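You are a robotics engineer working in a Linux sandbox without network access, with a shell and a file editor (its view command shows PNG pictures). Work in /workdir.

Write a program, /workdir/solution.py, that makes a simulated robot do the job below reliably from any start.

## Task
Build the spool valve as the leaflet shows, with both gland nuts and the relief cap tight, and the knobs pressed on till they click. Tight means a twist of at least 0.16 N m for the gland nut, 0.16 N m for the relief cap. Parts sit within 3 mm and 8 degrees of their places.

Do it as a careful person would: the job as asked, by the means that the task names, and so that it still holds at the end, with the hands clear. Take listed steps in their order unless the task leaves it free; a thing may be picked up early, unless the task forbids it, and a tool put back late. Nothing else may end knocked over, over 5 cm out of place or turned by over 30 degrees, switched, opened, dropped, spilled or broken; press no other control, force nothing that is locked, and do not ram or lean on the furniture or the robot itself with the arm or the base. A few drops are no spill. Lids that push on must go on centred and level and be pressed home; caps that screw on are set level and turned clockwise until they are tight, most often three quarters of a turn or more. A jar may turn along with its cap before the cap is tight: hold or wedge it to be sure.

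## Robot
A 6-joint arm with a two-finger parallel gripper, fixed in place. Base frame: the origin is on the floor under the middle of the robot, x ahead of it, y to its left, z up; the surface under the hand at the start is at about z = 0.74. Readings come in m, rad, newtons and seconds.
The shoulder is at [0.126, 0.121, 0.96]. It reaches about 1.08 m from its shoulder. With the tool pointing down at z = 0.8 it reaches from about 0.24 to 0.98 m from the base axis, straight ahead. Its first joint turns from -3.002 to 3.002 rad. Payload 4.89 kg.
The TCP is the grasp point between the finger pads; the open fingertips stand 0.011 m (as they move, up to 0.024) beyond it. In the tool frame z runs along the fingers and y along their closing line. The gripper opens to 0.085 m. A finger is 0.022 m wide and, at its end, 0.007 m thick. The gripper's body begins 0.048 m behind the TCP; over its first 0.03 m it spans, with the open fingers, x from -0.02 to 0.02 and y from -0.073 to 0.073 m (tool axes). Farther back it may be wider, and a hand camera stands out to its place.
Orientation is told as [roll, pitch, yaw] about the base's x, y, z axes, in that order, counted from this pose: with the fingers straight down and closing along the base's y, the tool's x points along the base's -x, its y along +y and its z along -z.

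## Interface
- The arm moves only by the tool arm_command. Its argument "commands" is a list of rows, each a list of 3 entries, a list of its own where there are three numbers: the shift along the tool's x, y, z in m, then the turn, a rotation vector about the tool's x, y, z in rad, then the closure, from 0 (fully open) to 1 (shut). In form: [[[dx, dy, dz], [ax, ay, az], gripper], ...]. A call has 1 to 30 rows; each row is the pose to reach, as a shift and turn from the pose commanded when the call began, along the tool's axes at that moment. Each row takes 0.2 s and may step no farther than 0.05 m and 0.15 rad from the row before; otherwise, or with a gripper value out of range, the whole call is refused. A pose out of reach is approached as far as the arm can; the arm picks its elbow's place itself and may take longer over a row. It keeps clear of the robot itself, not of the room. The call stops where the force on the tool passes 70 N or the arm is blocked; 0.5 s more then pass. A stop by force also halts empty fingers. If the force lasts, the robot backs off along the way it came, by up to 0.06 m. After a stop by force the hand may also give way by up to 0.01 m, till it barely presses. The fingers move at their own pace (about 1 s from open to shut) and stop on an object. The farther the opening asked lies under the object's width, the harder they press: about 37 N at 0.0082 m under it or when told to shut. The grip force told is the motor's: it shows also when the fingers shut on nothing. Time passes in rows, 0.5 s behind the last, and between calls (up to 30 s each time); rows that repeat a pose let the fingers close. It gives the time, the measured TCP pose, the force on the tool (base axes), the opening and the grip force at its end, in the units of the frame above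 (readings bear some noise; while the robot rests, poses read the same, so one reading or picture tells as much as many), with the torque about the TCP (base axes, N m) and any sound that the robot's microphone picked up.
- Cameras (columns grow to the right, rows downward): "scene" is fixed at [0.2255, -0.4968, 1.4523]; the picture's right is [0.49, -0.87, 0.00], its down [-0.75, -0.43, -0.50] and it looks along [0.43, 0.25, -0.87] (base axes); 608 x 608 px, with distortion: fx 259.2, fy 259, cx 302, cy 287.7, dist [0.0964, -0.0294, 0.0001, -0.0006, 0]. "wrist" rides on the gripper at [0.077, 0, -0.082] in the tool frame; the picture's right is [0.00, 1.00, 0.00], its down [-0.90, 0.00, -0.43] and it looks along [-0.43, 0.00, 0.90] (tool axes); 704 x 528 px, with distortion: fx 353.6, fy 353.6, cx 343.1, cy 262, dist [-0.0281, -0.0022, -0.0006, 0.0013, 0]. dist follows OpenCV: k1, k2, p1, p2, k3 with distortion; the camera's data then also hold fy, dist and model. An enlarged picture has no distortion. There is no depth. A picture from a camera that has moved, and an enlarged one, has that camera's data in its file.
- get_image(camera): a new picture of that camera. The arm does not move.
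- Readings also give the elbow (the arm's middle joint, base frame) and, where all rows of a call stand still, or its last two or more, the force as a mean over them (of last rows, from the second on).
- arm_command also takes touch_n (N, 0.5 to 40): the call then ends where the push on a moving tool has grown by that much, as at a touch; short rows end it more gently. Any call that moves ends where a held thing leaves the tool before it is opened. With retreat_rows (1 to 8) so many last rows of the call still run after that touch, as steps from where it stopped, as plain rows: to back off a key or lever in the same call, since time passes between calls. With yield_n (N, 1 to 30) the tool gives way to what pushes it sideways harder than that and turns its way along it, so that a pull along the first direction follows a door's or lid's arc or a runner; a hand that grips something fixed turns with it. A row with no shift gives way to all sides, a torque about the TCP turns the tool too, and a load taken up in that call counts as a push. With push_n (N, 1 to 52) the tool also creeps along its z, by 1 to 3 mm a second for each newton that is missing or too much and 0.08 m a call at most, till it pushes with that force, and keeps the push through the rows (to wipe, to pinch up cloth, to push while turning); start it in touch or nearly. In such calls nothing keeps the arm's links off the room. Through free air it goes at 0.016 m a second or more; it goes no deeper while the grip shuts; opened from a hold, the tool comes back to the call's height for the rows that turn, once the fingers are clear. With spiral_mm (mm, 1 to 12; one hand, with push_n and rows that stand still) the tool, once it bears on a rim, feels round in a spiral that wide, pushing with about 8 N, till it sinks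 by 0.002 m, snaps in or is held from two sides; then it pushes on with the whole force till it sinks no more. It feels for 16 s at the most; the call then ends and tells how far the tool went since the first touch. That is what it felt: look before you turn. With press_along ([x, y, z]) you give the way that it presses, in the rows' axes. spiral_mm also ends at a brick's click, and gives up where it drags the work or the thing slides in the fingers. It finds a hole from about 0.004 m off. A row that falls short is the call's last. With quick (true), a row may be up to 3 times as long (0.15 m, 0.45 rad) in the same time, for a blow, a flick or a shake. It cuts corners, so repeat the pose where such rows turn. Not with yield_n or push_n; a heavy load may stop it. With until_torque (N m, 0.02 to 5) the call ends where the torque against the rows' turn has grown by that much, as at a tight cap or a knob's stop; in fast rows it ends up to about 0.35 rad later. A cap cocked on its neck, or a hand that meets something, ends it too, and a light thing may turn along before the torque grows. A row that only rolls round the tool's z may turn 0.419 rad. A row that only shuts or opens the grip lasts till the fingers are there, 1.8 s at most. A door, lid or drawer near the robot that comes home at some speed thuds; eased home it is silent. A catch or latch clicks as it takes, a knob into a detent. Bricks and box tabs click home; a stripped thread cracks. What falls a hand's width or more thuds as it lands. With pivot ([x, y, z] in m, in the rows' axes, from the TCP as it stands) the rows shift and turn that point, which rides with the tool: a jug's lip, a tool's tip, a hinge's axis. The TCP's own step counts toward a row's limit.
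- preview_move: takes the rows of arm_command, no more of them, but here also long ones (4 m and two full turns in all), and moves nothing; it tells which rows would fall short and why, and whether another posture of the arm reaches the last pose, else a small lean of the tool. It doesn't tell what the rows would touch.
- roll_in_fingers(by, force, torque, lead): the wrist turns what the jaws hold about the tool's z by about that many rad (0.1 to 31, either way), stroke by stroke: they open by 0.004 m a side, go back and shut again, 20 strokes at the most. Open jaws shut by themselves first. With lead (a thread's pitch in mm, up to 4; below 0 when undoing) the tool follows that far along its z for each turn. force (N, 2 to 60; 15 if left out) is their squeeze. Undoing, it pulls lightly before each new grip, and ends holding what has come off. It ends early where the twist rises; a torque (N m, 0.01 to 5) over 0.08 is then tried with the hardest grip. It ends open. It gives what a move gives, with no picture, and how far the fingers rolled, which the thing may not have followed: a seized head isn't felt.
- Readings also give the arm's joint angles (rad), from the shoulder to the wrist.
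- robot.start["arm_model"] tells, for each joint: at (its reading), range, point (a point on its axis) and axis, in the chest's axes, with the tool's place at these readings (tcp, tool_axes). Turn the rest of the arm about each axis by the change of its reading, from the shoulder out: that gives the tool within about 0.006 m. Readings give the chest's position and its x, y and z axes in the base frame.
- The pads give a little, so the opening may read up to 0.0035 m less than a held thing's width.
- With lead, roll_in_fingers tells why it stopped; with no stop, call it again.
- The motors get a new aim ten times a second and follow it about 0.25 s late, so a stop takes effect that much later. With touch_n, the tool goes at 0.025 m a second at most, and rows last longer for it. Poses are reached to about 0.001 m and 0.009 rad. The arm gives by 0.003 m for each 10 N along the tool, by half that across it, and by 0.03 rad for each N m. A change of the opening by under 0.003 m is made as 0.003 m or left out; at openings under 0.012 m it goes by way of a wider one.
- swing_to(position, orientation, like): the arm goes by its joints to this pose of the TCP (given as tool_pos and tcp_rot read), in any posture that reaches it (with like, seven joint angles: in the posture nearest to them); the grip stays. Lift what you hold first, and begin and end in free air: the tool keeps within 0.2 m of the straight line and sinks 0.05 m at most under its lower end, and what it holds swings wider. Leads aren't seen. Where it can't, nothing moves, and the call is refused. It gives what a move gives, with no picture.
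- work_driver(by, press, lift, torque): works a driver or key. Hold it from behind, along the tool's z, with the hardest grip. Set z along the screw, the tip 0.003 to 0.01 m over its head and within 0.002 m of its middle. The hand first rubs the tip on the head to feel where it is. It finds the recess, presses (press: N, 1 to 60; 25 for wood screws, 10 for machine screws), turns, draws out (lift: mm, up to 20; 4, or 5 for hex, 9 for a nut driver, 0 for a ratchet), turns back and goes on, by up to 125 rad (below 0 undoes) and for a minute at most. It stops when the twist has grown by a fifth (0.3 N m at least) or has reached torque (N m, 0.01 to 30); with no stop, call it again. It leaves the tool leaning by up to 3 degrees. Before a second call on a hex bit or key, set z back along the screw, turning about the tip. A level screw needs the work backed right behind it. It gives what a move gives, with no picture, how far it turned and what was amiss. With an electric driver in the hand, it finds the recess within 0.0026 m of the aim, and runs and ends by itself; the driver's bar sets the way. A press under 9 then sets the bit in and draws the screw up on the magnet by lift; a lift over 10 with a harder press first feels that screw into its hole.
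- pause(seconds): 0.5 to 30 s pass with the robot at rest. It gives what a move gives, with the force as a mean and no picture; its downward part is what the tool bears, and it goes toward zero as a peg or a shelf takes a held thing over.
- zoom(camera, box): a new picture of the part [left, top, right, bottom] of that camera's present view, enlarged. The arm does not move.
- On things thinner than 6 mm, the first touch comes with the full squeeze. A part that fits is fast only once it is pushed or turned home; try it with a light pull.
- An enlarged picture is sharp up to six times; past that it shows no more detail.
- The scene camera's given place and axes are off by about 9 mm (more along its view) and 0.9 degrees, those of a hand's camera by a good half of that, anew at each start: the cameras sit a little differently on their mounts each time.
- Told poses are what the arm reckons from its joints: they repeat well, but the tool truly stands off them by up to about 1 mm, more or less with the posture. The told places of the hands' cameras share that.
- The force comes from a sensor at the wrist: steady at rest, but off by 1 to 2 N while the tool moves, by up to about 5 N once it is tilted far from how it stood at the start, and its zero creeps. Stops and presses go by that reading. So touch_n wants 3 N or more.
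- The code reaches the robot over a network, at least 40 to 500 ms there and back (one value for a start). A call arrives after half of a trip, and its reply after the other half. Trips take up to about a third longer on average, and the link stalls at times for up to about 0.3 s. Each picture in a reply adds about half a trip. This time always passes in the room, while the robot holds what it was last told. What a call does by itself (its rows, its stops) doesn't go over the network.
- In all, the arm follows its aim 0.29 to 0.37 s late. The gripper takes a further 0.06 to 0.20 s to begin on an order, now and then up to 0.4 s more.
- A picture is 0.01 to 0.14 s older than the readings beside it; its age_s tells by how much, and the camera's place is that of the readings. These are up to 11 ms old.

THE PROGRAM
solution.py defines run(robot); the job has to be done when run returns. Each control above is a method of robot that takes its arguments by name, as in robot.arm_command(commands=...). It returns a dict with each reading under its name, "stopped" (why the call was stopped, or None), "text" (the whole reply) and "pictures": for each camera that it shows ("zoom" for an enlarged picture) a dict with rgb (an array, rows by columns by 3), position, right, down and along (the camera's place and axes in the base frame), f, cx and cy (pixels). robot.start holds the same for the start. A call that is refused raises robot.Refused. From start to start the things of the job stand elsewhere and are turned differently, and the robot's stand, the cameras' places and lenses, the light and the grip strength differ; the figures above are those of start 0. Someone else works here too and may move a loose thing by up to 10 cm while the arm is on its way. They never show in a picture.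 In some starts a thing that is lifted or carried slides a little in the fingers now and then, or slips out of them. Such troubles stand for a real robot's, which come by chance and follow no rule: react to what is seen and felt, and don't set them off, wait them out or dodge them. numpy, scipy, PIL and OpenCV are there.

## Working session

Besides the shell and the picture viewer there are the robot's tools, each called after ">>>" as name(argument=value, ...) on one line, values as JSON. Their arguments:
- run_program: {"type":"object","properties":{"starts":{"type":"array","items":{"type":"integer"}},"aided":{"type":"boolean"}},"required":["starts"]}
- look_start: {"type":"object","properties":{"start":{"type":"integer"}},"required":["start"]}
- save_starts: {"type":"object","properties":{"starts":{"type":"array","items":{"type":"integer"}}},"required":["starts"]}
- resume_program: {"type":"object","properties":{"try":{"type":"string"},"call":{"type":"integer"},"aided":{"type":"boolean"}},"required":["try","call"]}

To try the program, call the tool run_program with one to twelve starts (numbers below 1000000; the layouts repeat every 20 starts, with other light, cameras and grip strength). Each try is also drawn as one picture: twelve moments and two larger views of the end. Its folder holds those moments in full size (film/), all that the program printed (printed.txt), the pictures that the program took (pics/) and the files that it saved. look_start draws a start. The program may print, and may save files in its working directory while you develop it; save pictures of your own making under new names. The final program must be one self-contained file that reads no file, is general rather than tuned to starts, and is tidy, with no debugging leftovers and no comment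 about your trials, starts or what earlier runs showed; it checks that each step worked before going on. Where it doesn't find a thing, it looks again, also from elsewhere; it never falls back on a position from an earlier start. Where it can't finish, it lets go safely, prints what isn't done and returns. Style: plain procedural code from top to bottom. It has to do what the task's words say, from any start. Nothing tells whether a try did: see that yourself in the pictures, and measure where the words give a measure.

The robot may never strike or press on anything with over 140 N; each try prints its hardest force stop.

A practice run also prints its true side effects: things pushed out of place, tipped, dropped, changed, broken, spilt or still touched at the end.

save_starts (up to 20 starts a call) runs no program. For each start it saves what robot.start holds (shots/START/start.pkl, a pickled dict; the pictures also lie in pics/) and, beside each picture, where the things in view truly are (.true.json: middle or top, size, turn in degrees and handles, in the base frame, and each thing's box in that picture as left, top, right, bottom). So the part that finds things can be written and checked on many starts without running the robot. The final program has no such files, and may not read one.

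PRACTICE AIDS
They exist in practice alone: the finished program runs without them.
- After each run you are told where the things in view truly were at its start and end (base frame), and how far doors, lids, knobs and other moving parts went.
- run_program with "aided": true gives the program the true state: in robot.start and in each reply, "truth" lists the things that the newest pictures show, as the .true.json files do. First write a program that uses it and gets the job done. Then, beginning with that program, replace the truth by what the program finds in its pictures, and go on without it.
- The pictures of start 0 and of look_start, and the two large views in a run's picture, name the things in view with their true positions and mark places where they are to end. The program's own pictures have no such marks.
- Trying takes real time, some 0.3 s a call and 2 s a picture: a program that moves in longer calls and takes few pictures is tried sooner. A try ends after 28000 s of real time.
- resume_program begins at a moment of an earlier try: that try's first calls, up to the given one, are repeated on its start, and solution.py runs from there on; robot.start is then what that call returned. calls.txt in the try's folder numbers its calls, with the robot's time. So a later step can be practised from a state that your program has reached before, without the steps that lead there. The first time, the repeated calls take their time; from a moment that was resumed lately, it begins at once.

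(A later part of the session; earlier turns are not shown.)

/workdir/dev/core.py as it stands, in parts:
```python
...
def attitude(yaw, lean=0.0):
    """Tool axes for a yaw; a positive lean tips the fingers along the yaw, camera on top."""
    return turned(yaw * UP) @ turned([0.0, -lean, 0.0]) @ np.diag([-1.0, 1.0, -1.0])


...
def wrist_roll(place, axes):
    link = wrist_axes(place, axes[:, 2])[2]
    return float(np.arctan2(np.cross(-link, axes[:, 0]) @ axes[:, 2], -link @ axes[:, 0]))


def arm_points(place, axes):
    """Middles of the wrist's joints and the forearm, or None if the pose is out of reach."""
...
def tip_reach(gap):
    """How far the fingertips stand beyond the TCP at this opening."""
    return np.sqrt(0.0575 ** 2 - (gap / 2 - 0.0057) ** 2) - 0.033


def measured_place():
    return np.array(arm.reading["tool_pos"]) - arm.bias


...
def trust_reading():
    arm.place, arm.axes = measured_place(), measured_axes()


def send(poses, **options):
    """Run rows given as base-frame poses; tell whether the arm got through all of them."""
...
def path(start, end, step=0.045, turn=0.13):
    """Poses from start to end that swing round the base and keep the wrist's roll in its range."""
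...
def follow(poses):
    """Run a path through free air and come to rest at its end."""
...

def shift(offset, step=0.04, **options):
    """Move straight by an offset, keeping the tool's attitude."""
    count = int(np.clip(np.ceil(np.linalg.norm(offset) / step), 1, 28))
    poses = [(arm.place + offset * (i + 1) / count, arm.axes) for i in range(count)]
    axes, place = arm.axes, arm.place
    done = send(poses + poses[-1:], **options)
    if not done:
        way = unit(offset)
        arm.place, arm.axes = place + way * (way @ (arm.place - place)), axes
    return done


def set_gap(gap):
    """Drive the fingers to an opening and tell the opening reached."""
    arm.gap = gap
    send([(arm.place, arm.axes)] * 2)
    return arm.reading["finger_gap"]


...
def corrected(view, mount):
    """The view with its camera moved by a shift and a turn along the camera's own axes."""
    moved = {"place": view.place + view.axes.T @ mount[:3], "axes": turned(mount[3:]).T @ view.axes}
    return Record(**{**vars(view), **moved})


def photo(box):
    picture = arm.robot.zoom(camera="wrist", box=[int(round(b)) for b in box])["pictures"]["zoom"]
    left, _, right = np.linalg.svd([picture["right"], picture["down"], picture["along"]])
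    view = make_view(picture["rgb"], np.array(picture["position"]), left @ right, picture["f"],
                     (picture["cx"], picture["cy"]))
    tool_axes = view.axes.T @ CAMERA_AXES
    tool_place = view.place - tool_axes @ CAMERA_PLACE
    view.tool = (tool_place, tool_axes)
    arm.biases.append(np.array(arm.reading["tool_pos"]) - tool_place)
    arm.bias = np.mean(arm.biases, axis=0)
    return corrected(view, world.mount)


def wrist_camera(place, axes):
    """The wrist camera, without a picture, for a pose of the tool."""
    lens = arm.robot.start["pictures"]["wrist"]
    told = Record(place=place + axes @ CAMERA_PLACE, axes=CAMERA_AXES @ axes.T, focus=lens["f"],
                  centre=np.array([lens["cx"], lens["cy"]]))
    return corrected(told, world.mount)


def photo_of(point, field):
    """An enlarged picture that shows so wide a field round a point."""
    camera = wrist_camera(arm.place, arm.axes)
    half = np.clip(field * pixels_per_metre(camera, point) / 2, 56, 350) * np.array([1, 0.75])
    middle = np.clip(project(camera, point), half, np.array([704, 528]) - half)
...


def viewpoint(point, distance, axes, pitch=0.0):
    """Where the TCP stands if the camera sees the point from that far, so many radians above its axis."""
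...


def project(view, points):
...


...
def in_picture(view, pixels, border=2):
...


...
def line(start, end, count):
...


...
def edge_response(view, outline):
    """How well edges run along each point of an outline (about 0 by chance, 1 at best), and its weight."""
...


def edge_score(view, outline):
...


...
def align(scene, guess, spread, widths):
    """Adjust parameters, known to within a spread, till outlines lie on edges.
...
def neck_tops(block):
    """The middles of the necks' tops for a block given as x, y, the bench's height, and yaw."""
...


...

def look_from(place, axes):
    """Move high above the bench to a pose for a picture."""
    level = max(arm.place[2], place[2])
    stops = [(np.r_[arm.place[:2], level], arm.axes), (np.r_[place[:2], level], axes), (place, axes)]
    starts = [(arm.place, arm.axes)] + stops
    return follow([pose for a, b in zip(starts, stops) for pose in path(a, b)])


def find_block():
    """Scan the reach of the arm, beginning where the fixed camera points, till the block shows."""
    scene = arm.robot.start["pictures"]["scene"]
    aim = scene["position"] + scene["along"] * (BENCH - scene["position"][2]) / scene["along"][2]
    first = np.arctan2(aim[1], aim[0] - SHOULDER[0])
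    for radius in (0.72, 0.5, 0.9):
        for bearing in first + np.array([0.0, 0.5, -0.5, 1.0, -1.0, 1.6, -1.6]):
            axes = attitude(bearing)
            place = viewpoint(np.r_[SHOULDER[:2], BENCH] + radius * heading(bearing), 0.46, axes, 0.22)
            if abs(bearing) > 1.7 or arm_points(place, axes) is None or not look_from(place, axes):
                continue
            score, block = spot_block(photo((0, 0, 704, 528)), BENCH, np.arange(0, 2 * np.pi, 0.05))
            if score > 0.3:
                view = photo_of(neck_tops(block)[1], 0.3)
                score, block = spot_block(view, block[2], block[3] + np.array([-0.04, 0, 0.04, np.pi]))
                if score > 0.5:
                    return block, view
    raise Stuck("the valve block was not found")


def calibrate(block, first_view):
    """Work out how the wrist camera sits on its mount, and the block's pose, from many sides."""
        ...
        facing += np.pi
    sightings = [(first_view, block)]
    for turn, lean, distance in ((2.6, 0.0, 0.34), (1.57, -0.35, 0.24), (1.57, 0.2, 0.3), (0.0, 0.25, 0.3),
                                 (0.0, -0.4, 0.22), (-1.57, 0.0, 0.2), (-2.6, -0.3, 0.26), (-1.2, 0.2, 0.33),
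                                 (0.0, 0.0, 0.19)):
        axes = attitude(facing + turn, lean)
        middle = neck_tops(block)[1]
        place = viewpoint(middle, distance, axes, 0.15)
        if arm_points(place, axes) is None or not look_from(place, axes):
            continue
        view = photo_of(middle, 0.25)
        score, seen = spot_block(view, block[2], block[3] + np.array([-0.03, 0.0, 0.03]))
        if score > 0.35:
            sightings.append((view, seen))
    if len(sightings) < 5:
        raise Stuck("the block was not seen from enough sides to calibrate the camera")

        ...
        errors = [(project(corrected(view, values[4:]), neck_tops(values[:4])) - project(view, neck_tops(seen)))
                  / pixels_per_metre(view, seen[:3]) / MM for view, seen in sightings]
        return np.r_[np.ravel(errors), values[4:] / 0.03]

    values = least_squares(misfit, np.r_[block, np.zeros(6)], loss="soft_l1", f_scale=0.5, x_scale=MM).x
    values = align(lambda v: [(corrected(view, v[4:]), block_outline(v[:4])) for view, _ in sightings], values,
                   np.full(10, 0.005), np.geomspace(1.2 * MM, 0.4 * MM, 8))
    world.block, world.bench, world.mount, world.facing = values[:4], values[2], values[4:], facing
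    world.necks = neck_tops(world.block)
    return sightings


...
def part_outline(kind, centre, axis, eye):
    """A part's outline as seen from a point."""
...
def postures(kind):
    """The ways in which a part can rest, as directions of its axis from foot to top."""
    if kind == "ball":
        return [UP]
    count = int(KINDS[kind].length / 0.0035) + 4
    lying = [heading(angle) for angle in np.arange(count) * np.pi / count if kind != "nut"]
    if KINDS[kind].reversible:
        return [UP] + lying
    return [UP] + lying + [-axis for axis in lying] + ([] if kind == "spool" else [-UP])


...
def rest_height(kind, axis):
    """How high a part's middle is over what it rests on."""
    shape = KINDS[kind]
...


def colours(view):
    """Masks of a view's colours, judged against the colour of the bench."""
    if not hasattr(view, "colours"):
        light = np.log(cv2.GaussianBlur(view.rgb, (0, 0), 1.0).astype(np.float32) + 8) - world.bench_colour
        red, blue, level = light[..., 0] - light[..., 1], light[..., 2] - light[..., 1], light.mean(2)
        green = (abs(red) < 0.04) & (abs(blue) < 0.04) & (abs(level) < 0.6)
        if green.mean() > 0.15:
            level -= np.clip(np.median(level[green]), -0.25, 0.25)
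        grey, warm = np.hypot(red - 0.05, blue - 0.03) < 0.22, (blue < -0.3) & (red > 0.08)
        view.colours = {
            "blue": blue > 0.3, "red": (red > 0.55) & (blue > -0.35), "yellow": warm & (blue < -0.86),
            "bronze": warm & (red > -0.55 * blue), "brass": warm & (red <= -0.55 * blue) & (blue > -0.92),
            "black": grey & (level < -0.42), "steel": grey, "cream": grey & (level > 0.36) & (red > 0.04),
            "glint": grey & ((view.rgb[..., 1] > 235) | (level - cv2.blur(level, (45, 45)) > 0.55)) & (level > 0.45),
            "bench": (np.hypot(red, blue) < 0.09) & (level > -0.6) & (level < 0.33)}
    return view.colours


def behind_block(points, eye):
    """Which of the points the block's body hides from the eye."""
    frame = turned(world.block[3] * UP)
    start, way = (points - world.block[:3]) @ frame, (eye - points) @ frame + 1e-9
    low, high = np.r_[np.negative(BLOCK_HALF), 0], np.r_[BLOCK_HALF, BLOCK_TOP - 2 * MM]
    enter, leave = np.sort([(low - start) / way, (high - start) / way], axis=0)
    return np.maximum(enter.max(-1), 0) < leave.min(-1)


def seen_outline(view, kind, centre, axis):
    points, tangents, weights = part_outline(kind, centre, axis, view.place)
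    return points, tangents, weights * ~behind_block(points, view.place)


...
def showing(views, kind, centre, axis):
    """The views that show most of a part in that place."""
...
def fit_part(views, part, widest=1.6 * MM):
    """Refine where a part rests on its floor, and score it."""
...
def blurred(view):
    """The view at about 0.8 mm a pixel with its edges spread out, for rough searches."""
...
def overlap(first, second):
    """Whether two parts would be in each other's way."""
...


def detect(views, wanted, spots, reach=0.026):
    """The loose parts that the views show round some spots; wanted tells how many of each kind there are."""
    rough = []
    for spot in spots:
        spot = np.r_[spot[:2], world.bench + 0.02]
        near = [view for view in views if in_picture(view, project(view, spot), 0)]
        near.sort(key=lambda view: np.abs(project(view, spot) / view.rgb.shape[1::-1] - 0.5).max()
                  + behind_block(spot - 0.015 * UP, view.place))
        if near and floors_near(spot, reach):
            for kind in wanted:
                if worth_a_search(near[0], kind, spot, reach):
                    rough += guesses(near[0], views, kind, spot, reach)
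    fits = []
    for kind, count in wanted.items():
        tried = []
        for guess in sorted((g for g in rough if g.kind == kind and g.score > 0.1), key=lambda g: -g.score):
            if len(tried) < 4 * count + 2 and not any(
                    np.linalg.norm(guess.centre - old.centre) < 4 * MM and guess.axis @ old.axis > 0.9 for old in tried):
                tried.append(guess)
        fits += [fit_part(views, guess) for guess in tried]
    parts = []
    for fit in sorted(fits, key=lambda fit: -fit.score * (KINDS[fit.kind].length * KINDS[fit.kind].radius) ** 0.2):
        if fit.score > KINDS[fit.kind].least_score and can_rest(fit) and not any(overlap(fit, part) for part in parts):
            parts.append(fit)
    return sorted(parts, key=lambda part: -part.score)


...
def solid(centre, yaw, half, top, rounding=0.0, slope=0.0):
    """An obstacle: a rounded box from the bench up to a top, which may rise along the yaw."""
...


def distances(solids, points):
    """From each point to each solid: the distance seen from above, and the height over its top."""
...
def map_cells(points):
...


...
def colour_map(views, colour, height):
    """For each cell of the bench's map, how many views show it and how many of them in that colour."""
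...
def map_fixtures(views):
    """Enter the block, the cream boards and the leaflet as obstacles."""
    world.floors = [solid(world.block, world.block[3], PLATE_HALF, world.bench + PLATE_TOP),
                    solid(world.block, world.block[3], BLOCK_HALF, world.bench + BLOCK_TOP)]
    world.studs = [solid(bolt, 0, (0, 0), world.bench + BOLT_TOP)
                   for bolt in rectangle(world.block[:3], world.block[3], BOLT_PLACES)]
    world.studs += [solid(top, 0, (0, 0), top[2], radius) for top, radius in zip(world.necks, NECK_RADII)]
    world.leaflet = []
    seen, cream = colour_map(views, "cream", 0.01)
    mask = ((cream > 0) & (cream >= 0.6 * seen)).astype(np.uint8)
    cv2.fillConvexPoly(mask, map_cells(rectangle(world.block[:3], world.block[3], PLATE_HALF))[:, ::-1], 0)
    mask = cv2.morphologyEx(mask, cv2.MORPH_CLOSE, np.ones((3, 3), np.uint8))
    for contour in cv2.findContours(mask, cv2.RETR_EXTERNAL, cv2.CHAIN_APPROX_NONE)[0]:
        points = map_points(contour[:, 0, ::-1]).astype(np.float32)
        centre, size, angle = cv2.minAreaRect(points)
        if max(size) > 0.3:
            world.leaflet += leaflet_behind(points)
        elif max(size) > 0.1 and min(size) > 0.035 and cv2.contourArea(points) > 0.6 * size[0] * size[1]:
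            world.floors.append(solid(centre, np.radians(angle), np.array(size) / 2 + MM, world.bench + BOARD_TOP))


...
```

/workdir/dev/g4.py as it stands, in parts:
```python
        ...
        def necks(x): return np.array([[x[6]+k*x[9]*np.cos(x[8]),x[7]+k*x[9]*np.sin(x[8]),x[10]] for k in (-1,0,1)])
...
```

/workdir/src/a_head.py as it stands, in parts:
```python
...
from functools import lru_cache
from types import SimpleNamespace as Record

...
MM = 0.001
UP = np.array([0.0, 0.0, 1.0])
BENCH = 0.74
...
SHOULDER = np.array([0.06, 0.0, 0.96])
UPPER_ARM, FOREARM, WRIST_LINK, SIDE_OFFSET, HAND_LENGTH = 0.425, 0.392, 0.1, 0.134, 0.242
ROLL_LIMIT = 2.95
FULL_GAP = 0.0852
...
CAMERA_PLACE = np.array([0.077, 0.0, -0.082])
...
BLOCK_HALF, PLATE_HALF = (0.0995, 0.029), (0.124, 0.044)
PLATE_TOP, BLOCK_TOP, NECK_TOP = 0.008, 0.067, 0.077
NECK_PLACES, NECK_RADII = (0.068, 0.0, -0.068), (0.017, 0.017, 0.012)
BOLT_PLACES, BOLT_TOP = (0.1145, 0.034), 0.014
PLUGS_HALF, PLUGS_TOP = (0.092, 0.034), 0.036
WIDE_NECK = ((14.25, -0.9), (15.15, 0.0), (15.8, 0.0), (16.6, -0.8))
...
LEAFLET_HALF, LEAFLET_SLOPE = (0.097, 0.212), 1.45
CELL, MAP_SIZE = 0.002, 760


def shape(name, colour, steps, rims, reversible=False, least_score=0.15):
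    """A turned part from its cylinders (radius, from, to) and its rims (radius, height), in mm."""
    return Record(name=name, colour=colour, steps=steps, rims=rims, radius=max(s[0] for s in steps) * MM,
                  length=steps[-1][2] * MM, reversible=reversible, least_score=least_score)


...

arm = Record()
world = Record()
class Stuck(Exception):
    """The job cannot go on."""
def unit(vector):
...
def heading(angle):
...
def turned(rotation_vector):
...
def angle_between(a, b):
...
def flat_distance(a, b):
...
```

```bash
cd /workdir/src; python3 - <<'E'
s=open('e_parts.py').read()
s=s.replace('"black": grey & (level < -0.42),','"black": grey & (level < -0.42) & (level > -1.3),')
s=s.replace(' for angle in np.arange(count) * np.pi / count if kind != "nut"]',' for angle in np.arange(count) * np.pi / count]')
a=s.index('def behind_block');b=s.index('def seen_outline')
s=s[:a]+'''def behind_block(points, eye):
    """Which of the points the block, or what is mounted on it, hides from the eye."""
    boxes = [((-BLOCK_HALF[0], -BLOCK_HALF[1], 0), (*BLOCK_HALF, BLOCK_TOP - 2 * MM))]
    boxes += [((NECK_PLACES[neck] - radius, -radius, BLOCK_TOP), (NECK_PLACES[neck] + radius, radius, top))
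              for neck, radius, top in world.mounted]
    along = heading(world.block[3])
    frame = np.array([along, (-along[1], along[0], 0), UP]).T
    start, way = ((points - world.block[:3]) @ frame)[..., None, :], ((eye - points) @ frame + 1e-9)[..., None, :]
    ends = [(corner - start) / way for corner in np.array(boxes).transpose(1, 0, 2)]
    return (np.maximum(np.minimum(*ends).max(-1), 0) < np.maximum(*ends).min(-1)).any(-1)


'''+s[b:]
open('e_parts.py','w').write(s)

s=open('b_arm.py').read()
a=s.index('def shift');b=s.index('def set_gap')
s=s[:a]+'''def glide(place, axes=None, step=0.04, turn=0.13, **options):
    """A short straight move by dead reckoning; after a stop the tool is reckoned to be on that line."""
    start, old = arm.place, arm.axes
    way, spin = place - start, Rotation.from_matrix(old.T @ (old if axes is None else axes)).as_rotvec()
    count = int(np.clip(np.ceil(max(np.linalg.norm(way) / step, np.linalg.norm(spin) / turn)), 1, 28))
    poses = [(start + way * (i + 1) / count, old @ turned(spin * (i + 1) / count)) for i in range(count)]
    if send(poses + poses[-1:], **options):
        return True
    if np.linalg.norm(spin) < 0.05:
        arm.place, arm.axes = start + unit(way) * (unit(way) @ (arm.place - start)), old
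    return False


def lower(depth, touch=4.0):
    """Go straight down gently; tell whether the way was free."""
    return glide(arm.place - depth * UP, step=0.004, touch_n=touch)


def push(force, **options):
    send([(arm.place, arm.axes)] * 3, push_n=force, **options)
    arm.place = measured_place()


'''+s[b:]
open('b_arm.py','w').write(s)

s=open('d_block.py').read()
a=s.index('def look_from');b=s.index('def find_block')
s=s[:a]+s[b:]
s=s.replace("if abs(bearing) > 1.7 or arm_points(place, axes) is None or not look_from(place, axes):","if abs(bearing) > 1.7 or not travel(place, axes):")
s=s.replace("if arm_points(place, axes) is None or not look_from(place, axes):","if not travel(place, axes):")
s=s.replace('''    world.necks = neck_tops(world.block)
    return sightings
''','''    world.necks = neck_tops(world.block)
    return [corrected(view, world.mount) for view, _ in sightings]
''')
open('d_block.py','w').write(s)

s=open('f_bench.py').read()
s=s.replace('''    world.leaflet = []
''','''    world.guards = [solid(bolt, 0, (0, 0), world.bench + BOLT_TOP, 0.007) for bolt in world.studs[:4]]
    world.guards += [solid(world.block[:3] - 0.029 * heading(world.facing), world.block[3], PLUGS_HALF,
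                           world.bench + PLUGS_TOP),
                     solid(world.block[:3] + (FENCE + 0.5) * heading(world.facing), world.facing, (0.5, 2.0), 3.0)]
    world.leaflet = []
''')
s+='''def part_solids(part):
    shape = KINDS[part.kind]
    if abs(part.axis[2]) > 0.7 or part.kind == "ball":
        foot = part.centre[2] - shape.length / 2
        steps = shape.steps if part.axis[2] > 0 else [(shape.radius / MM, 0, shape.length / MM)]
        return [solid(part.centre, 0, (0, 0), foot + top * MM, radius * MM) for radius, _, top in steps]
    return [solid(part.centre + part.axis * ((low + high) * MM - shape.length) / 2, np.arctan2(*part.axis[1::-1]),
                  ((high - low) * MM / 2, radius * MM), part.centre[2] + radius * MM)
            for radius, low, high in shape.steps]


def fixed_solids():
    mounted = [solid(world.necks[neck], 0, (0, 0), world.bench + top, radius) for neck, radius, top in world.mounted]
    bench = solid(SHOULDER, 0, (3.0, 3.0), world.bench)
    return [bench] + world.floors + world.studs + world.guards + world.leaflet + mounted


def loose_solids(but=None):
    return [solid for part in world.parts if part is not but and part.sure for solid in part_solids(part)]


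# ---------------------------------------------------------------- keeping clear

@lru_cache(maxsize=None)
def hand_spheres(narrow, wide):
    """Spheres (x, y, z, radius) that wrap the hand while its opening goes from narrow to wide."""
    spheres = [(0.083, 0, -0.094, 0.021), (0.055, 0, -0.108, 0.012), (-0.048, 0, -0.093, 0.022), (0, 0, -0.115, 0.042)]
    for rise, half, thick in ((0, 0.011, 0.007), (0.008, 0.011, 0.009), (0.018, 0.011, 0.012), (0.03, 0.012, 0.014),
                              (0.038, 0.0195, 0.024), (0.047, 0.0195, 0.032), (0.065, 0.0195, 0.033),
                              (0.09, 0.02, 0.033)):
        inner = narrow / 2 if rise < 0.06 else 0
        spheres += [(x, side * y, tip_reach(narrow) - rise, 0) for x in np.linspace(-half, half, 5)
                    for y in np.linspace(inner, wide / 2 + thick, 3 if rise < 0.035 else 5) for side in (1, -1)]
    return np.array(spheres)


def held_spheres(hold):
    shape = KINDS[hold.kind]
    return np.array([np.r_[hold.centre + hold.axis * along, shape.radius]
                     for along in np.linspace(-1, 1, 5) * max(0, shape.length / 2 - shape.radius / 2)])


def room(place, axes, spheres, solids):
    """The least distance of the hand and wrist from the solids; height counts threefold."""
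    wrist = arm_points(place, axes)
    if wrist is None:
        return -1.0
    if not solids:
        return 1.0
    points = np.vstack([place + spheres[:, :3] @ axes.T, wrist])
    radii = np.r_[spheres[:, 3], WRIST_RADII][:, None]
    beside, over = distances(solids, points)
    beside, over = beside - radii, 3 * (over - radii)
    return float(np.where((beside > 0) & (over > 0), np.hypot(beside, over), np.maximum(beside, over)).min())


def climb(place, axes, level):
    """Poses from this one straight up to a level, drawn toward the base where the arm is too short."""
    poses = [(place, axes)]
    while place[2] < level - 0.1 * MM:
        place = place + min(0.035, level - place[2]) * UP
        inward = unit((SHOULDER - place) * [1, 1, 0])
        place = next((place + pull * inward for pull in np.arange(0, 0.031, 0.005)
                      if arm_points(place + pull * inward, axes) is not None), place)
        poses.append((place, axes))
    return poses


def route(start, end, spheres, solids):
    """The lowest free way up, across and down between two poses, or None."""
    level = max(start[0][2], end[0][2])
    while level < max(start[0][2], end[0][2], world.bench + 0.36) + 0.01:
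        up, down = climb(*start, level), climb(*end, level)
        if all(room(*pose, spheres, solids) > 0.024 for pose in path(up[-1], down[-1], 0.012, 0.1)):
            return up[1:] + path(up[-1], down[-1]) + down[-2::-1]
        level += 0.015
    return None


def travel(place, axes):
    """Take the hand, and what it holds, clear of everything to a pose; tell whether it got there."""
    if arm_points(place, axes) is None:
        return False
    gap = round(max(arm.gap, arm.reading["finger_gap"]), 3)
    spheres = hand_spheres(gap, gap)
    if arm.hold:
        spheres = np.vstack([spheres, held_spheres(arm.hold)])
    solids = fixed_solids() + loose_solids()
    start, end = (arm.place, arm.axes), (place, axes)
    poses = route(start, end, spheres, solids)
    if poses is None:
        bearing = np.arctan2(*(arm.place + place - 2 * SHOULDER)[1::-1])
        between = np.r_[SHOULDER[:2], world.bench + 0.3] + 0.55 * heading(bearing), attitude(bearing)
        legs = route(start, between, spheres, solids), route(between, end, spheres, solids)
        poses = legs[0] + legs[1] if all(legs) else None
    return poses is not None and follow(poses)


'''
open('f_bench.py','w').write(s)
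s=open('a_head.py').read()
s=s.replace("PLUGS_HALF, PLUGS_TOP = (0.092, 0.034), 0.036","PLUGS_HALF, PLUGS_TOP = (0.092, 0.005), 0.036")
s=s.replace("CELL, MAP_SIZE","FENCE = 0.45\nCELL, MAP_SIZE").replace("ROLL_LIMIT = 2.95","WRIST_RADII = (0.042, 0.045, 0.06, 0.06, 0.055, 0.06, 0.05, 0.05)\nROLL_LIMIT = 2.95")
a=s.index('def shape(');b=s.index('arm = Record()')
s=s[:a]+'''def shape(name, colour, steps, rims, width, hold, reversible=False):
    """A turned part, in mm: cylinders (radius, from, to), rims (radius, height), and how it is
    gripped: across what width, and how far above its foot the fingertips end."""
    return Record(name=name, colour=colour, steps=steps, rims=rims, reversible=reversible, width=width * MM,
                  hold=hold * MM, radius=max(step[0] for step in steps) * MM, length=steps[-1][2] * MM)


KINDS = {
    "sleeve": shape("valve sleeve", "steel", [(14, 0, 55.5)],
                    [(14, z) for z in (1, 11.1, 13.5, 26.5, 29, 42, 44.4, 54.5)]
                    + [(r, z) for z in (0, 55.5) for r in (11.2, 13)] + [(10.2, 1), (10.2, 54.5)], 28, 38, True),
    "spring": shape("spool spring", "blue", [(9, 0, 22)], [(9, 0), (9, 22), (6.2, 0), (6.2, 22)], 18, 11, True),
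    "spool": shape("stemmed spool", "steel",
                   [(10, 0, 7.5), (7, 7.5, 13.3), (10, 13.3, 20), (7, 20, 26), (10, 26, 33), (6.1, 33, 79)],
                   [(10, z) for z in (0.5, 7, 13.8, 19.5, 26.5, 32.5)] + [(6.1, 78), (5, 79)], 12.2, 54),
    "nut": shape("gland nut", "brass", [(21, 0, 15)], [(21, 0), (21, 15), (6.7, 14.7), (17, 0)], 42.5, 3),
    "knob": shape("spool knob", "black", [(12, 0, 12), (13, 12, 26)],
                  [(12, 0), (13, 14), (13, 23), (11.5, 25.7), (6.3, 0)], 26, 8),
    "ball": shape("steel ball", "glint", [(8, 0, 16)], [], 16, 2.5, True),
    "relief spring": shape("relief spring", "yellow", [(8, 0, 20)], [(8, 0), (8, 20), (5.2, 0), (5.2, 20)],
                           16, 10, True),
    "plunger": shape("bronze plunger", "bronze", [(8, 0, 16)], [(8, 0.8), (8, 15.2), (7.2, 16), (7.2, 0)], 16, 8, True),
    "cap": shape("relief cap", "red", [(16, 0, 24)], [(16, 0), (16, 22.5), (14.5, 24), (12, 0)], 32.5, 8),
}

# The leaflet's steps: the part, its necks, and in mm over the bench the height of its foot
# where it first meets the valve, where it comes to rest by itself, and when it is home.
STEPS = (("sleeve", (0, 1), 77, 21.7, 21.7), ("spring", (0, 1), 77, 22, 22), ("spool", (0, 1), 77, 44, 44),
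         ("nut", (0, 1), 123, 75, 70.5), ("knob", (0, 1), 123, 112, 111), ("ball", (2,), 77, 34, 34),
         ("relief spring", (2,), 77, 48, 48), ("plunger", (2,), 77, 68, 68), ("cap", (2,), 84, 75, 70.5))
TIGHT = 0.26
PITCH = 0.0015

'''+s[b:]
open('a_head.py','w').write(s)
s=open('e_parts.py').read()
s=s.replace("fit.score > KINDS[fit.kind].least_score","fit.score > 0.17")
open('e_parts.py','w').write(s)
E
cat > g_survey.py <<'E'
# ---------------------------------------------------------------- finding the loose parts

def bench_point(along, across):
    """A point of the bench: so far along the block from its middle, and so far behind it."""
    return world.block[:3] + along * heading(world.block[3]) + across * heading(world.facing)


def overview(point, leans=(-0.1, 0.1, -0.3, 0.3, 0.5, 0.7)):
    """A picture of the bench round a point from high above, as a list that is empty if none can be had."""
    arm.gap = FULL_GAP
    for lean in leans:
        for turn in (0.0, 0.5, -0.5):
            axes = attitude(world.facing + turn, lean)
            if travel(viewpoint(point, 0.42 / np.cos(0.16 + lean), axes, 0.285), axes):
                return [photo((135, 0, 551, 312))]
    return []


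def note_parts(views, spots):
    """Replace what is known of the parts round some spots by what the views show there."""
    spots = np.array([spot for spot in spots if any(in_picture(view, project(view, spot), 0) for view in views)])
    if not len(spots):
        return
    found = detect(views, {kind: count for kind, count in world.wanted.items() if count}, spots)
    kept = [part for part in world.parts if not any(overlap(part, new) for new in found)
            and (np.hypot(*(spots - part.centre).T[:2]).min() > 0.03 or not showing(views, part.kind, part.centre, part.axis))]
    for part in found:
        part.failures = 0
    world.parts = sorted(kept + found, key=lambda part: -part.score)
    for kind, count in world.wanted.items():
        for rank, part in enumerate(part for part in world.parts if part.kind == kind):
            part.sure = rank < count or part.score > 0.5


def survey(round_number, earlier=()):
    """Look over the bench; later rounds look from other places and farther out."""
    wider = 1 + 0.2 * round_number
    columns = np.linspace(-0.46, 0.46, 5 + round_number) * wider
    views = []
    for row, across in enumerate(np.linspace(-0.18, 0.18, 3 + round_number) * wider):
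        for along in columns[::(-1) ** row]:
            views += overview(bench_point(along, across))
    if not views:
        raise Stuck("the bench could not be looked over")
    if round_number == 0 and earlier:
        world.bench_colour = np.median(np.log(np.vstack([v.rgb[::8, ::8].reshape(-1, 3) for v in views]) + 8.0), axis=0)
    map_fixtures(views)
    seen, bare = colour_map(views, "bench", 0.0)
    world.open_space = cv2.distanceTransform((bare > 0.4 * seen).astype(np.uint8), cv2.DIST_L2, 5) * CELL
    note_parts(views + list(earlier), [bench_point(0.04 * i, 0.04 * j) for i in range(-19, 20) for j in range(-11, 11)])


def search_near(point):
    """Look again, from three sides, at the bench round a point."""
    point = np.r_[point[:2], world.bench]
    along, across = heading(world.block[3]), heading(world.facing)
    views = [view for offset in (-0.08 * along - 0.05 * across, 0.08 * along - 0.05 * across, 0.09 * across)
             for view in overview(point + offset)]
    note_parts(views, [point + 0.04 * (i * along + j * across) for i in range(-5, 6) for j in range(-4, 5)])


def next_part(kind, neck):
    """The part of a kind to go for; while none is known, the bench is looked over again."""
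    for round_number in range(4):
        known = [part for part in world.parts if part.kind == kind and part.failures < 4]
        likely = [part for part in known if part.score > (0.4 if round_number == 0 else 0.25 / round_number)]
        if likely:
            best = max(part.score for part in likely)
            return min((part for part in likely if part.score > 0.7 * best),
                       key=lambda part: flat_distance(part.centre, world.necks[neck]) + part.failures
                       - 0.5 * getattr(part, "placed", False))
        if round_number < 3:
            survey(round_number)
    raise Stuck(f"no {KINDS[kind].name} was found that the hand can take")


E
cat > h_handling.py <<'E'
# ---------------------------------------------------------------- taking and setting down

def grasp_pose(part, grasp):
    """The tool's pose for a grasp; the pads' lowest corner stays just above the part's floor."""
    shape = KINDS[part.kind]
    floor = part.centre[2] - rest_height(part.kind, part.axis)
    if abs(part.axis[2]) > 0.7:
        axes = attitude(grasp.yaw, grasp.lean)
        anchor = np.r_[part.centre[:2], floor + (shape.hold if part.axis[2] > 0 else 3 * MM)]
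    else:
        axes = attitude(np.arctan2(*part.axis[1::-1]) + grasp.yaw, grasp.lean)
        anchor = part.centre + part.axis * grasp.station - 0.009 * UP
    sideways = grasp.offset - 0.008 * np.clip(grasp.lean / 0.4, -1, 1) * LOW_SIDE
    anchor[2] = max(anchor[2], floor + 2 * MM + (0.011 - abs(sideways)) * abs(np.sin(grasp.lean)))
    return anchor - axes @ np.array([sideways, 0, tip_reach(shape.width)]), axes


def hold_of(part, place, axes):
    """A part's pose in the tool frame once the fingers have centred it."""
    axis = -UP if part.kind == "ball" else unit(axes.T @ part.axis * [1, 0, 1])
    if KINDS[part.kind].reversible and axis[2] > 0:
        axis = -axis
    return Record(kind=part.kind, centre=axes.T @ (part.centre - place) * [1, 0, 1], axis=axis)


def upright_lean(hold):
    """The lean of the tool at which the held part stands upright."""
    return float(np.arctan2(-hold.axis[0], -hold.axis[2]))


def fit_to_mount(hold):
    """Whether the hold is good enough to put the part into the valve."""
    shape = KINDS[hold.kind]
    if hold.kind == "ball":
        return True
    foot = hold.centre - hold.axis * shape.length / 2
    exact = hold.kind in ("nut", "cap", "knob")
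    return abs(upright_lean(hold)) < (0.06 if exact else 0.2) and abs(hold.centre[0]) < (0.002 if exact else 0.008) \
        and foot[2] - tip_reach(shape.width) > min(shape.hold - 3 * MM, 0.012)


def grasp_options(part):
    """Grasps to consider, each with a cost that grows with the work it leaves to do."""
    shape = KINDS[part.kind]
    options = []
    if abs(part.axis[2]) > 0.7:
        leans = (0, 0.2, -0.2, 0.35, -0.35, 0.5, 0.7, 0.9) if part.axis[2] > 0 else (0.9, 0.75, -0.6, 0, 0.4)
        for yaw in world.facing + np.arange(24) * np.pi / 12:
            for lean in leans:
                cost = 1.5 * (lean != 0) + abs(lean) if part.axis[2] > 0 else 3.0 * (abs(lean) < 0.5)
                options.append(Record(yaw=yaw, lean=lean, offset=0.0, station=0.0, cost=cost))
            for offset in (0.005, -0.005):
                options.append(Record(yaw=yaw, lean=0.0, offset=offset, station=0.0, cost=1.0 + 3 * (part.axis[2] < 0)))
        return options
    for yaw in (0.0, np.pi):
        for rank, share in enumerate((0.45, 0.3, 0.17, 0.05)):
            station = shape.length / 2 - share * min(shape.length, 0.06)
            for lean in (0.95, 0.8, 1.1, -0.5, -0.65, -0.8, 0.0, 0.25, -0.25, 0.5):
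                from_top = np.cos(yaw) * lean < 0
                cost = 0.2 * rank + 0.5 * (lean < 0)
                if abs(lean) < 0.45 or lean == 0.5 or not (from_top or shape.reversible):
                    cost += 3.0 + abs(lean)
                for end in (1, -1) if shape.reversible else (1,):
                    options.append(Record(yaw=yaw, lean=lean, offset=0.0, station=end * station, cost=cost))
    return options


def choose_grasp(part):
    """The cheapest roomy grasp after which the part can be mounted or set down again."""
    shape = KINDS[part.kind]
    fixed, loose = fixed_solids(), loose_solids(but=part)
    rated = []
    for grasp in grasp_options(part):
        place, axes = grasp_pose(part, grasp)
        if arm_points(hover_over(part, place), axes) is None:
            continue
        for margin in (0.007, 0.003):
            spheres = hand_spheres(shape.width, shape.width + 2 * margin)
            firm = room(place, axes, spheres, fixed)
            if firm < 1.5 * MM:
                continue
            space = min(firm + 0.003 * (firm > 0.005), room(place, axes, spheres, loose), 0.01)
            eye = wrist_camera(hover_over(part, place), axes).place
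            cost = grasp.cost + 0.4 * (margin < 0.005) + 30 * (0.01 - space) + 1200 * max(0, 0.003 - space)
            cost += 2.5 * behind_block(part.centre, eye) + 0.05 * abs(wrist_roll(place, axes))
            cost += sum(2.0 for old in world.failed if flat_distance(old[0], part.centre) < 0.01
                        and angle_between(old[1][:, 0], axes[:, 0]) < 0.4)
            rated.append((cost, Record(**vars(grasp), opening=shape.width + 2 * margin), place, axes))
    for _, grasp, place, axes in sorted(rated, key=lambda option: option[0])[:60]:
        hold = hold_of(part, place, axes)
        stands = abs(part.axis[2]) < 0.7 and grasp.cost < 3
        if fit_to_mount(hold) or choose_rest(hold, part.centre, part, only_upright=stands):
            return grasp
    return None


def hover_over(part, place):
    """The TCP's place for a last look, with the fingertips well above the part."""
    top = part.centre[2] + rest_height(part.kind, part.axis)
    return np.r_[place[:2], max(top + 0.045, place[2] + 0.05)]


def choose_rest(hold, near, but=None, only_upright=False):
    """The tool's pose that sets a held part down on a free spot, upright if the hand has room for that."""
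    shape = KINDS[hold.kind]
    solids = fixed_solids() + loose_solids(but)
    spheres = hand_spheres(shape.width, shape.width + 0.012)
    spots = [bench_point(along, across) for along in np.arange(-0.4, 0.41, 0.04)
             for across in np.arange(-0.24, 0.15, 0.04)]
    spots = [spot for spot in spots if world.open_space[tuple(map_cells(spot))] > 0.035
             and 0.45 < flat_distance(spot, SHOULDER) < 0.8 and distances(solids[1:], spot)[0].min() > 0.05
             and all(flat_distance(spot, old[0]) > 0.03 for old in world.failed)]
    spots.sort(key=lambda spot: flat_distance(spot, near) + flat_distance(spot, world.block))
    upright = upright_lean(hold)
    lying = upright - np.pi / 2 * np.sign(upright)
    for lean in (upright,) if only_upright else (upright, lying):
        axes = attitude(0.0, lean)
        height = world.bench + rest_height(hold.kind, axes @ hold.axis) - (axes @ hold.centre)[2]
        if (spheres[:, :3] @ axes[2] - spheres[:, 3]).min() + height < world.bench + 1.5 * MM:
            continue
        for spot in spots[:40]:
            bearing = np.arctan2(spot[1], spot[0] - SHOULDER[0])
            for turn in (0, 0.5, -0.5, 1.0, -1.0, 1.6, -1.6, 2.1, -2.1, 2.6, -2.6):
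                axes = attitude(bearing + turn, lean)
                place = np.r_[(spot - axes @ hold.centre)[:2], height]
                top_away = lean != upright and not shape.reversible and (axes @ hold.axis) @ heading(bearing) > -0.4
                if not top_away and room(place, axes, spheres, solids[1:]) > 0.015 \
                        and arm_points(place + 0.08 * UP, axes) is not None and room(place, axes, spheres, solids[:1]) > 0:
                    return place, axes
    return None


def close_look(point):
    """An enlarged picture of a point; it also tells the tool's pose better than a reading does."""
    view = photo_of(point, 0.12)
    arm.place, arm.axes = view.tool
    return view


def still_held():
    return arm.hold is not None and arm.reading["finger_gap"] > KINDS[arm.hold.kind].width - 0.006


def see_hold(spread):
    """The held part's pose in the tool frame as a picture shows it, and the score of that fit."""
    hold = arm.hold
    view = photo_of(arm.place + arm.axes @ hold.centre, 0.1)
    place, axes = view.tool

    def pose(values):
        return hold.centre + values[:3], turned([0, values[3], 0]) @ hold.axis

    def outline(values):
        centre, axis = pose(values)
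        return part_outline(hold.kind, place + axes @ centre, axes @ axis, view.place)

    fits = []
    for shift, tilt in product(np.arange(-0.006, 0.0121, 0.003), (0.0, -0.15, 0.15)):
        guess = np.r_[0, 0, shift, tilt]
        fits.append((edge_score(blurred(view), outline(guess)), guess))
    guesses_to_refine = [np.zeros(4)] + [guess for _, guess in sorted(fits, key=lambda fit: -fit[0])[:3]]
    fits = [align(lambda v: [(view, outline(v))], guess, spread, np.geomspace(1.5 * MM, 0.25 * MM, 9))
            for guess in guesses_to_refine]
    best = max(fits, key=lambda values: edge_score(view, outline(values)))
    centre, axis = pose(best)
    return Record(kind=hold.kind, centre=centre, axis=axis, score=edge_score(view, outline(best)))


def forget(part):
    world.parts = [other for other in world.parts if other is not part]


def lost_hold():
    """The part has left the fingers: get clear and look where it went."""
    where = arm.place
    arm.hold = None
    arm.robot.pause(seconds=2)
    search_near(where)


def pick_up(part):
    """Try to take a part; afterwards arm.hold tells whether the hand has it."""
    shape = KINDS[part.kind]
    part.failures += 1
    grasp = choose_grasp(part)
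    if grasp is None:
        part.failures += 4
        return
    place, axes = grasp_pose(part, grasp)
    arm.gap = grasp.opening
    if not travel(hover_over(part, place), axes):
        world.failed.append((part.centre, axes))
        return
    set_gap(grasp.opening)
    seen = fit_part([close_look(part.centre)], part, 2 * MM)
    if seen.score < 0.33 or flat_distance(seen.centre, part.centre) > 0.004:
        world.failed.append((part.centre, axes))
        search_near(part.centre)
        return
    part.centre, part.axis = seen.centre, seen.axis
    place, axes = grasp_pose(part, grasp)
    hover = arm.place[2]
    top = part.centre[2] + rest_height(part.kind, part.axis)
    above = np.r_[place[:2], max(top + 0.03, place[2] + 0.015)]
    if glide(above, axes) and lower(above[2] - place[2]):
        set_gap(shape.width - 0.009)
        if abs(arm.reading["finger_gap"] - shape.width + 0.0015) < 0.0035:
            arm.hold = hold_of(part, place, axes)
            arm.hold.seen = see_hold(np.array([0.003, 0.003, 0.003, 0.1]))
            forget(part)
            glide(np.r_[arm.place[:2], hover])
            return
        set_gap(grasp.opening)
    world.failed.append((part.centre, axes))
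    glide(np.r_[arm.place[:2], hover])
    search_near(part.centre)


def check_hold():
    """See whether the part has slid in the fingers, and correct its pose if it has."""
    hold = arm.hold
    seen = see_hold(np.array([0.003, 0.003, 0.003, 0.1]))
    moved = (seen.centre - hold.seen.centre) * [1, 0, 1]
    tilted = upright_lean(seen) - upright_lean(hold.seen)
    sight = unit(hold.centre - CAMERA_PLACE)
    across = moved - sight * (moved @ sight)
    if seen.score > 0.25 and (np.linalg.norm(across) > 0.6 * MM or abs(tilted) > 0.04):
        hold.centre, hold.seen = hold.centre + moved, seen
        if hold.kind != "ball":
            hold.axis = turned([0, tilted, 0]) @ hold.axis


def put_down():
    """Set the held part on a free spot of the bench."""
    hold = arm.hold
    pose = choose_rest(hold, arm.place)
    if pose is None:
        raise Stuck(f"there is no free spot to set the {KINDS[hold.kind].name} down")
    place, axes = pose
    if not travel(place + 0.03 * UP, axes):
        world.failed.append((place + axes @ hold.centre, axes))
        return
    check_hold()
    was_upright = abs((axes @ hold.axis)[2]) > 0.7
    lean = upright_lean(hold)
    lean -= 0 if was_upright else np.pi / 2 * np.sign(lean)
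    axes = attitude(np.arctan2(axes[0, 1], -axes[1, 1]) + np.pi, lean)
    height = world.bench + rest_height(hold.kind, axes @ hold.axis) - (axes @ hold.centre)[2]
    glide(np.r_[place[:2], height + 0.012], axes)
    lower(0.016, 3.0)
    if not still_held():
        return
    glide(arm.place + 0.6 * MM * UP)
    centre, axis = arm.place + arm.axes @ hold.centre, UP if was_upright else unit(axes @ hold.axis * [1, 1, 0])
    centre[2] = world.bench + rest_height(hold.kind, axis)
    set_gap(KINDS[hold.kind].width + 0.012)
    arm.hold = None
    part = Record(kind=hold.kind, centre=centre, axis=axis, score=0.7, failures=0, sure=True, placed=True)
    glide(hover_over(part, arm.place))
    world.parts.append(part)


E
cat > i_mount.py <<'E'
# ---------------------------------------------------------------- building the valve

def foot_height():
    """How high over the bench the foot of the held part is."""
    foot = arm.hold.centre - arm.hold.axis * KINDS[arm.hold.kind].length / 2
    return (measured_place() + arm.axes @ foot)[2] - world.bench


def over_neck(neck, yaw, height):
    """The tool's pose that holds the part upright over a neck with its foot at a height."""
    hold = arm.hold
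    axes = attitude(yaw, upright_lean(hold))
    foot = hold.centre - hold.axis * KINDS[hold.kind].length / 2
    return np.r_[world.necks[neck, :2], world.bench + height] - axes @ foot, axes


def working_yaw(neck):
    """A yaw with the fingers closing across the block, and the wrist's roll far from its ends."""
    yaws = world.facing + np.array([np.pi / 2, -np.pi / 2])
    return min(yaws, key=lambda yaw: abs(wrist_roll(world.necks[neck] + 0.05 * UP, attitude(yaw))))


def enter(neck, entry, rest):
    """Lower the held part into or onto its seat as far as the fingers allow; tell whether it went in."""
    shape, yaw = KINDS[arm.hold.kind], working_yaw(neck)
    if not travel(*over_neck(neck, yaw, entry + 0.02)) or not still_held():
        return False
    check_hold()
    if not fit_to_mount(arm.hold):
        return False
    arm.place, arm.axes = arm.pictured
    place, axes = over_neck(neck, yaw, entry + 0.005)
    glide(place, axes)
    pads = hand_spheres(shape.width, shape.width)
    lowest_tip = (place + pads[:, :3] @ axes.T)[:, 2].min() - world.bench
    over_stem = arm.hold.kind in ("nut", "cap", "knob")
    goal = rest if over_stem else max(rest, entry + 0.005 - (lowest_tip - NECK_TOP - 0.0012))
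    for _ in range(3):
        free = lower(foot_height() - goal + (0.003 if goal == rest else 0))
        if not still_held():
            return False
        if free or foot_height() < goal + (0.0012 if over_stem else 0.002):
            return True
        push(6, spiral_mm=3)
        if foot_height() < goal + 0.002:
            return still_held()
    glide(np.r_[arm.place[:2], place[2] + 0.015])
    return False


def let_go():
    """Open the fingers a little and lift them clear of the valve."""
    set_gap(KINDS[arm.hold.kind].width + 0.01)
    arm.hold = None
    glide(arm.place + 0.055 * UP)
    trust_reading()


def twist():
    return arm.reading["wrist_torque"][2]


def screw_on(neck):
    """Turn the held nut or cap clockwise, stroke by stroke, till it is tight; tell whether it is."""
    width, yaw = KINDS[arm.hold.kind].width, working_yaw(neck)
    start, total, angle = arm.place[2] - MM, 0.0, 0.0
    middle = arm.place.copy()

    def turn_to(target, **options):
        nonlocal total, angle
        height = start - PITCH * (total + target - angle) / (2 * np.pi)
        done = glide(np.r_[middle[:2], height], attitude(yaw - target), turn=0.2, **options)
        reached = target if done else -np.angle(np.exp(1j * (arm.reading["tcp_rot"][2] - yaw)))
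        total, angle = total + reached - angle, reached
        return done

    def regrip():
        nonlocal angle
        set_gap(width + 0.008)
        middle[:2] = world.necks[neck, :2]
        angle = -0.8
        glide(np.r_[middle[:2], start - PITCH * total / (2 * np.pi)], attitude(yaw - angle), turn=0.4)
        slack = twist()
        set_gap(width - 0.009)
        return slack

    while total < 24:
        if turn_to(0.8, until_torque=0.12):
            regrip()
        else:
            slack = regrip()
            while angle < 0.2 and still_held():
                turn_to(angle + 0.05)
                if abs(twist() - slack) > TIGHT:
                    return True
        if not still_held():
            return False
    return False


def press_down(top, forces):
    """Press on a top with the shut fingertips, harder and harder till it clicks; tell whether it did."""
    set_gap(0.0)
    glide(np.r_[arm.place[:2], world.bench + top + tip_reach(0.0) + 0.006])
    lower(0.015)
    clicked = False
    for force in forces:
        push(force)
        clicked = bool(arm.heard)
        if clicked:
            break
    glide(arm.place + 0.05 * UP)
    trust_reading()
    return clicked


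def seen_height(kind, neck, expected):
    """How high over the bench a picture shows the foot of a mounted part, and the score of that fit."""
    shape = KINDS[kind]
    set_gap(FULL_GAP)
    base = np.r_[world.necks[neck, :2], world.bench + shape.length / 2]
    view = photo_of(base + (expected + shape.length / 2) * UP, 0.12)

    def outline(values):
        points, tangents, weights = part_outline(kind, base + values[0] * UP, UP, view.place)
        return points, tangents, weights * (points[:, 2] > world.bench + NECK_TOP - 0.0015)

    def rate(values):
        response, weights = edge_response(view, outline(values))
        return weights @ response / max(weights.sum(), 40)

    heights = expected + np.arange(-0.024, 0.024, 0.0005)
    best = max(heights, key=lambda height: rate([height]))
    best = align(lambda v: [(view, outline(v))], [best], [0.002], [0.3 * MM] * 3)
    return best[0], rate(best)


def mount(kind, neck, entry, rest, home):
    """Fetch a part, put it in its place, and check that it is home."""
    shape = KINDS[kind]
    misses = 0
    for _ in range(30):
        if arm.hold is None:
            pick_up(next_part(kind, neck))
        elif not still_held():
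            lost_hold()
        elif not fit_to_mount(arm.hold) or misses == 2:
            misses = 0
            put_down()
        elif enter(neck, entry, rest):
            break
        else:
            misses += 1
    else:
        raise Stuck(f"the {shape.name} could not be brought into its place")
    tight = screw_on(neck) if kind in ("nut", "cap") else True
    let_go()
    world.wanted[kind] -= 1
    if home + shape.length > NECK_TOP + MM:
        world.mounted.append((neck, shape.width / 2, home + shape.length))
    if not tight:
        raise Stuck(f"the {shape.name} did not get tight")
    if kind == "knob" and not press_down(rest + shape.length, (20, 30, 38, 45, 52)):
        raise Stuck("the spool knob did not click")
    if home + shape.length > NECK_TOP - MM:
        seen_height(kind, neck, home)


def run(robot):
    arm.robot, arm.reading, arm.gap, arm.hold = robot, robot.start, FULL_GAP, None
    arm.bias, arm.biases = np.zeros(3), []
    trust_reading()
    world.mount, world.bench = np.zeros(6), BENCH
    world.floors, world.studs, world.guards, world.leaflet = [], [], [], []
    world.parts, world.mounted, world.failed = [], [], []
    world.wanted = {kind: len(necks) for kind, necks, *_ in STEPS}
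    try:
        survey(0, calibrate(*find_block()))
        for kind, necks, *heights in STEPS:
            for neck in necks:
                mount(kind, neck, *np.array(heights) * MM)
        print("The valve is built.")
    except Stuck as trouble:
        print(f"Not done: {trouble}.")
E
sed -i 's/^from types/from itertools import product\nfrom types/' a_head.py
sed -i 's/ \* LOW_SIDE//' h_handling.py
sed -i 's/    view.tool = (tool_place, tool_axes)/    view.tool = arm.pictured = (tool_place, tool_axes)/' c_pictures.py
./build.sh; cd ../dev; python3 - <<'E'
from core import *
A=attitude(0,0.5); print(A.round(2), 'x=+ side height',A[2,0])
h=Record(axis=A.T@UP); print(upright_lean(h))
A=attitude(0.7,0.5); print(np.arctan2(A[0, 1], -A[1, 1]) + np.pi)
h2=Record(axis=turned([0,0.1,0])@h.axis); print(upright_lean(h2))
E
```

```text
[[-0.88  0.    0.48]
 [ 0.    1.    0.  ]
 [-0.48  0.   -0.88]] x=+ side height -0.479425538604203
0.5
0.6999999999999997
0.6
```

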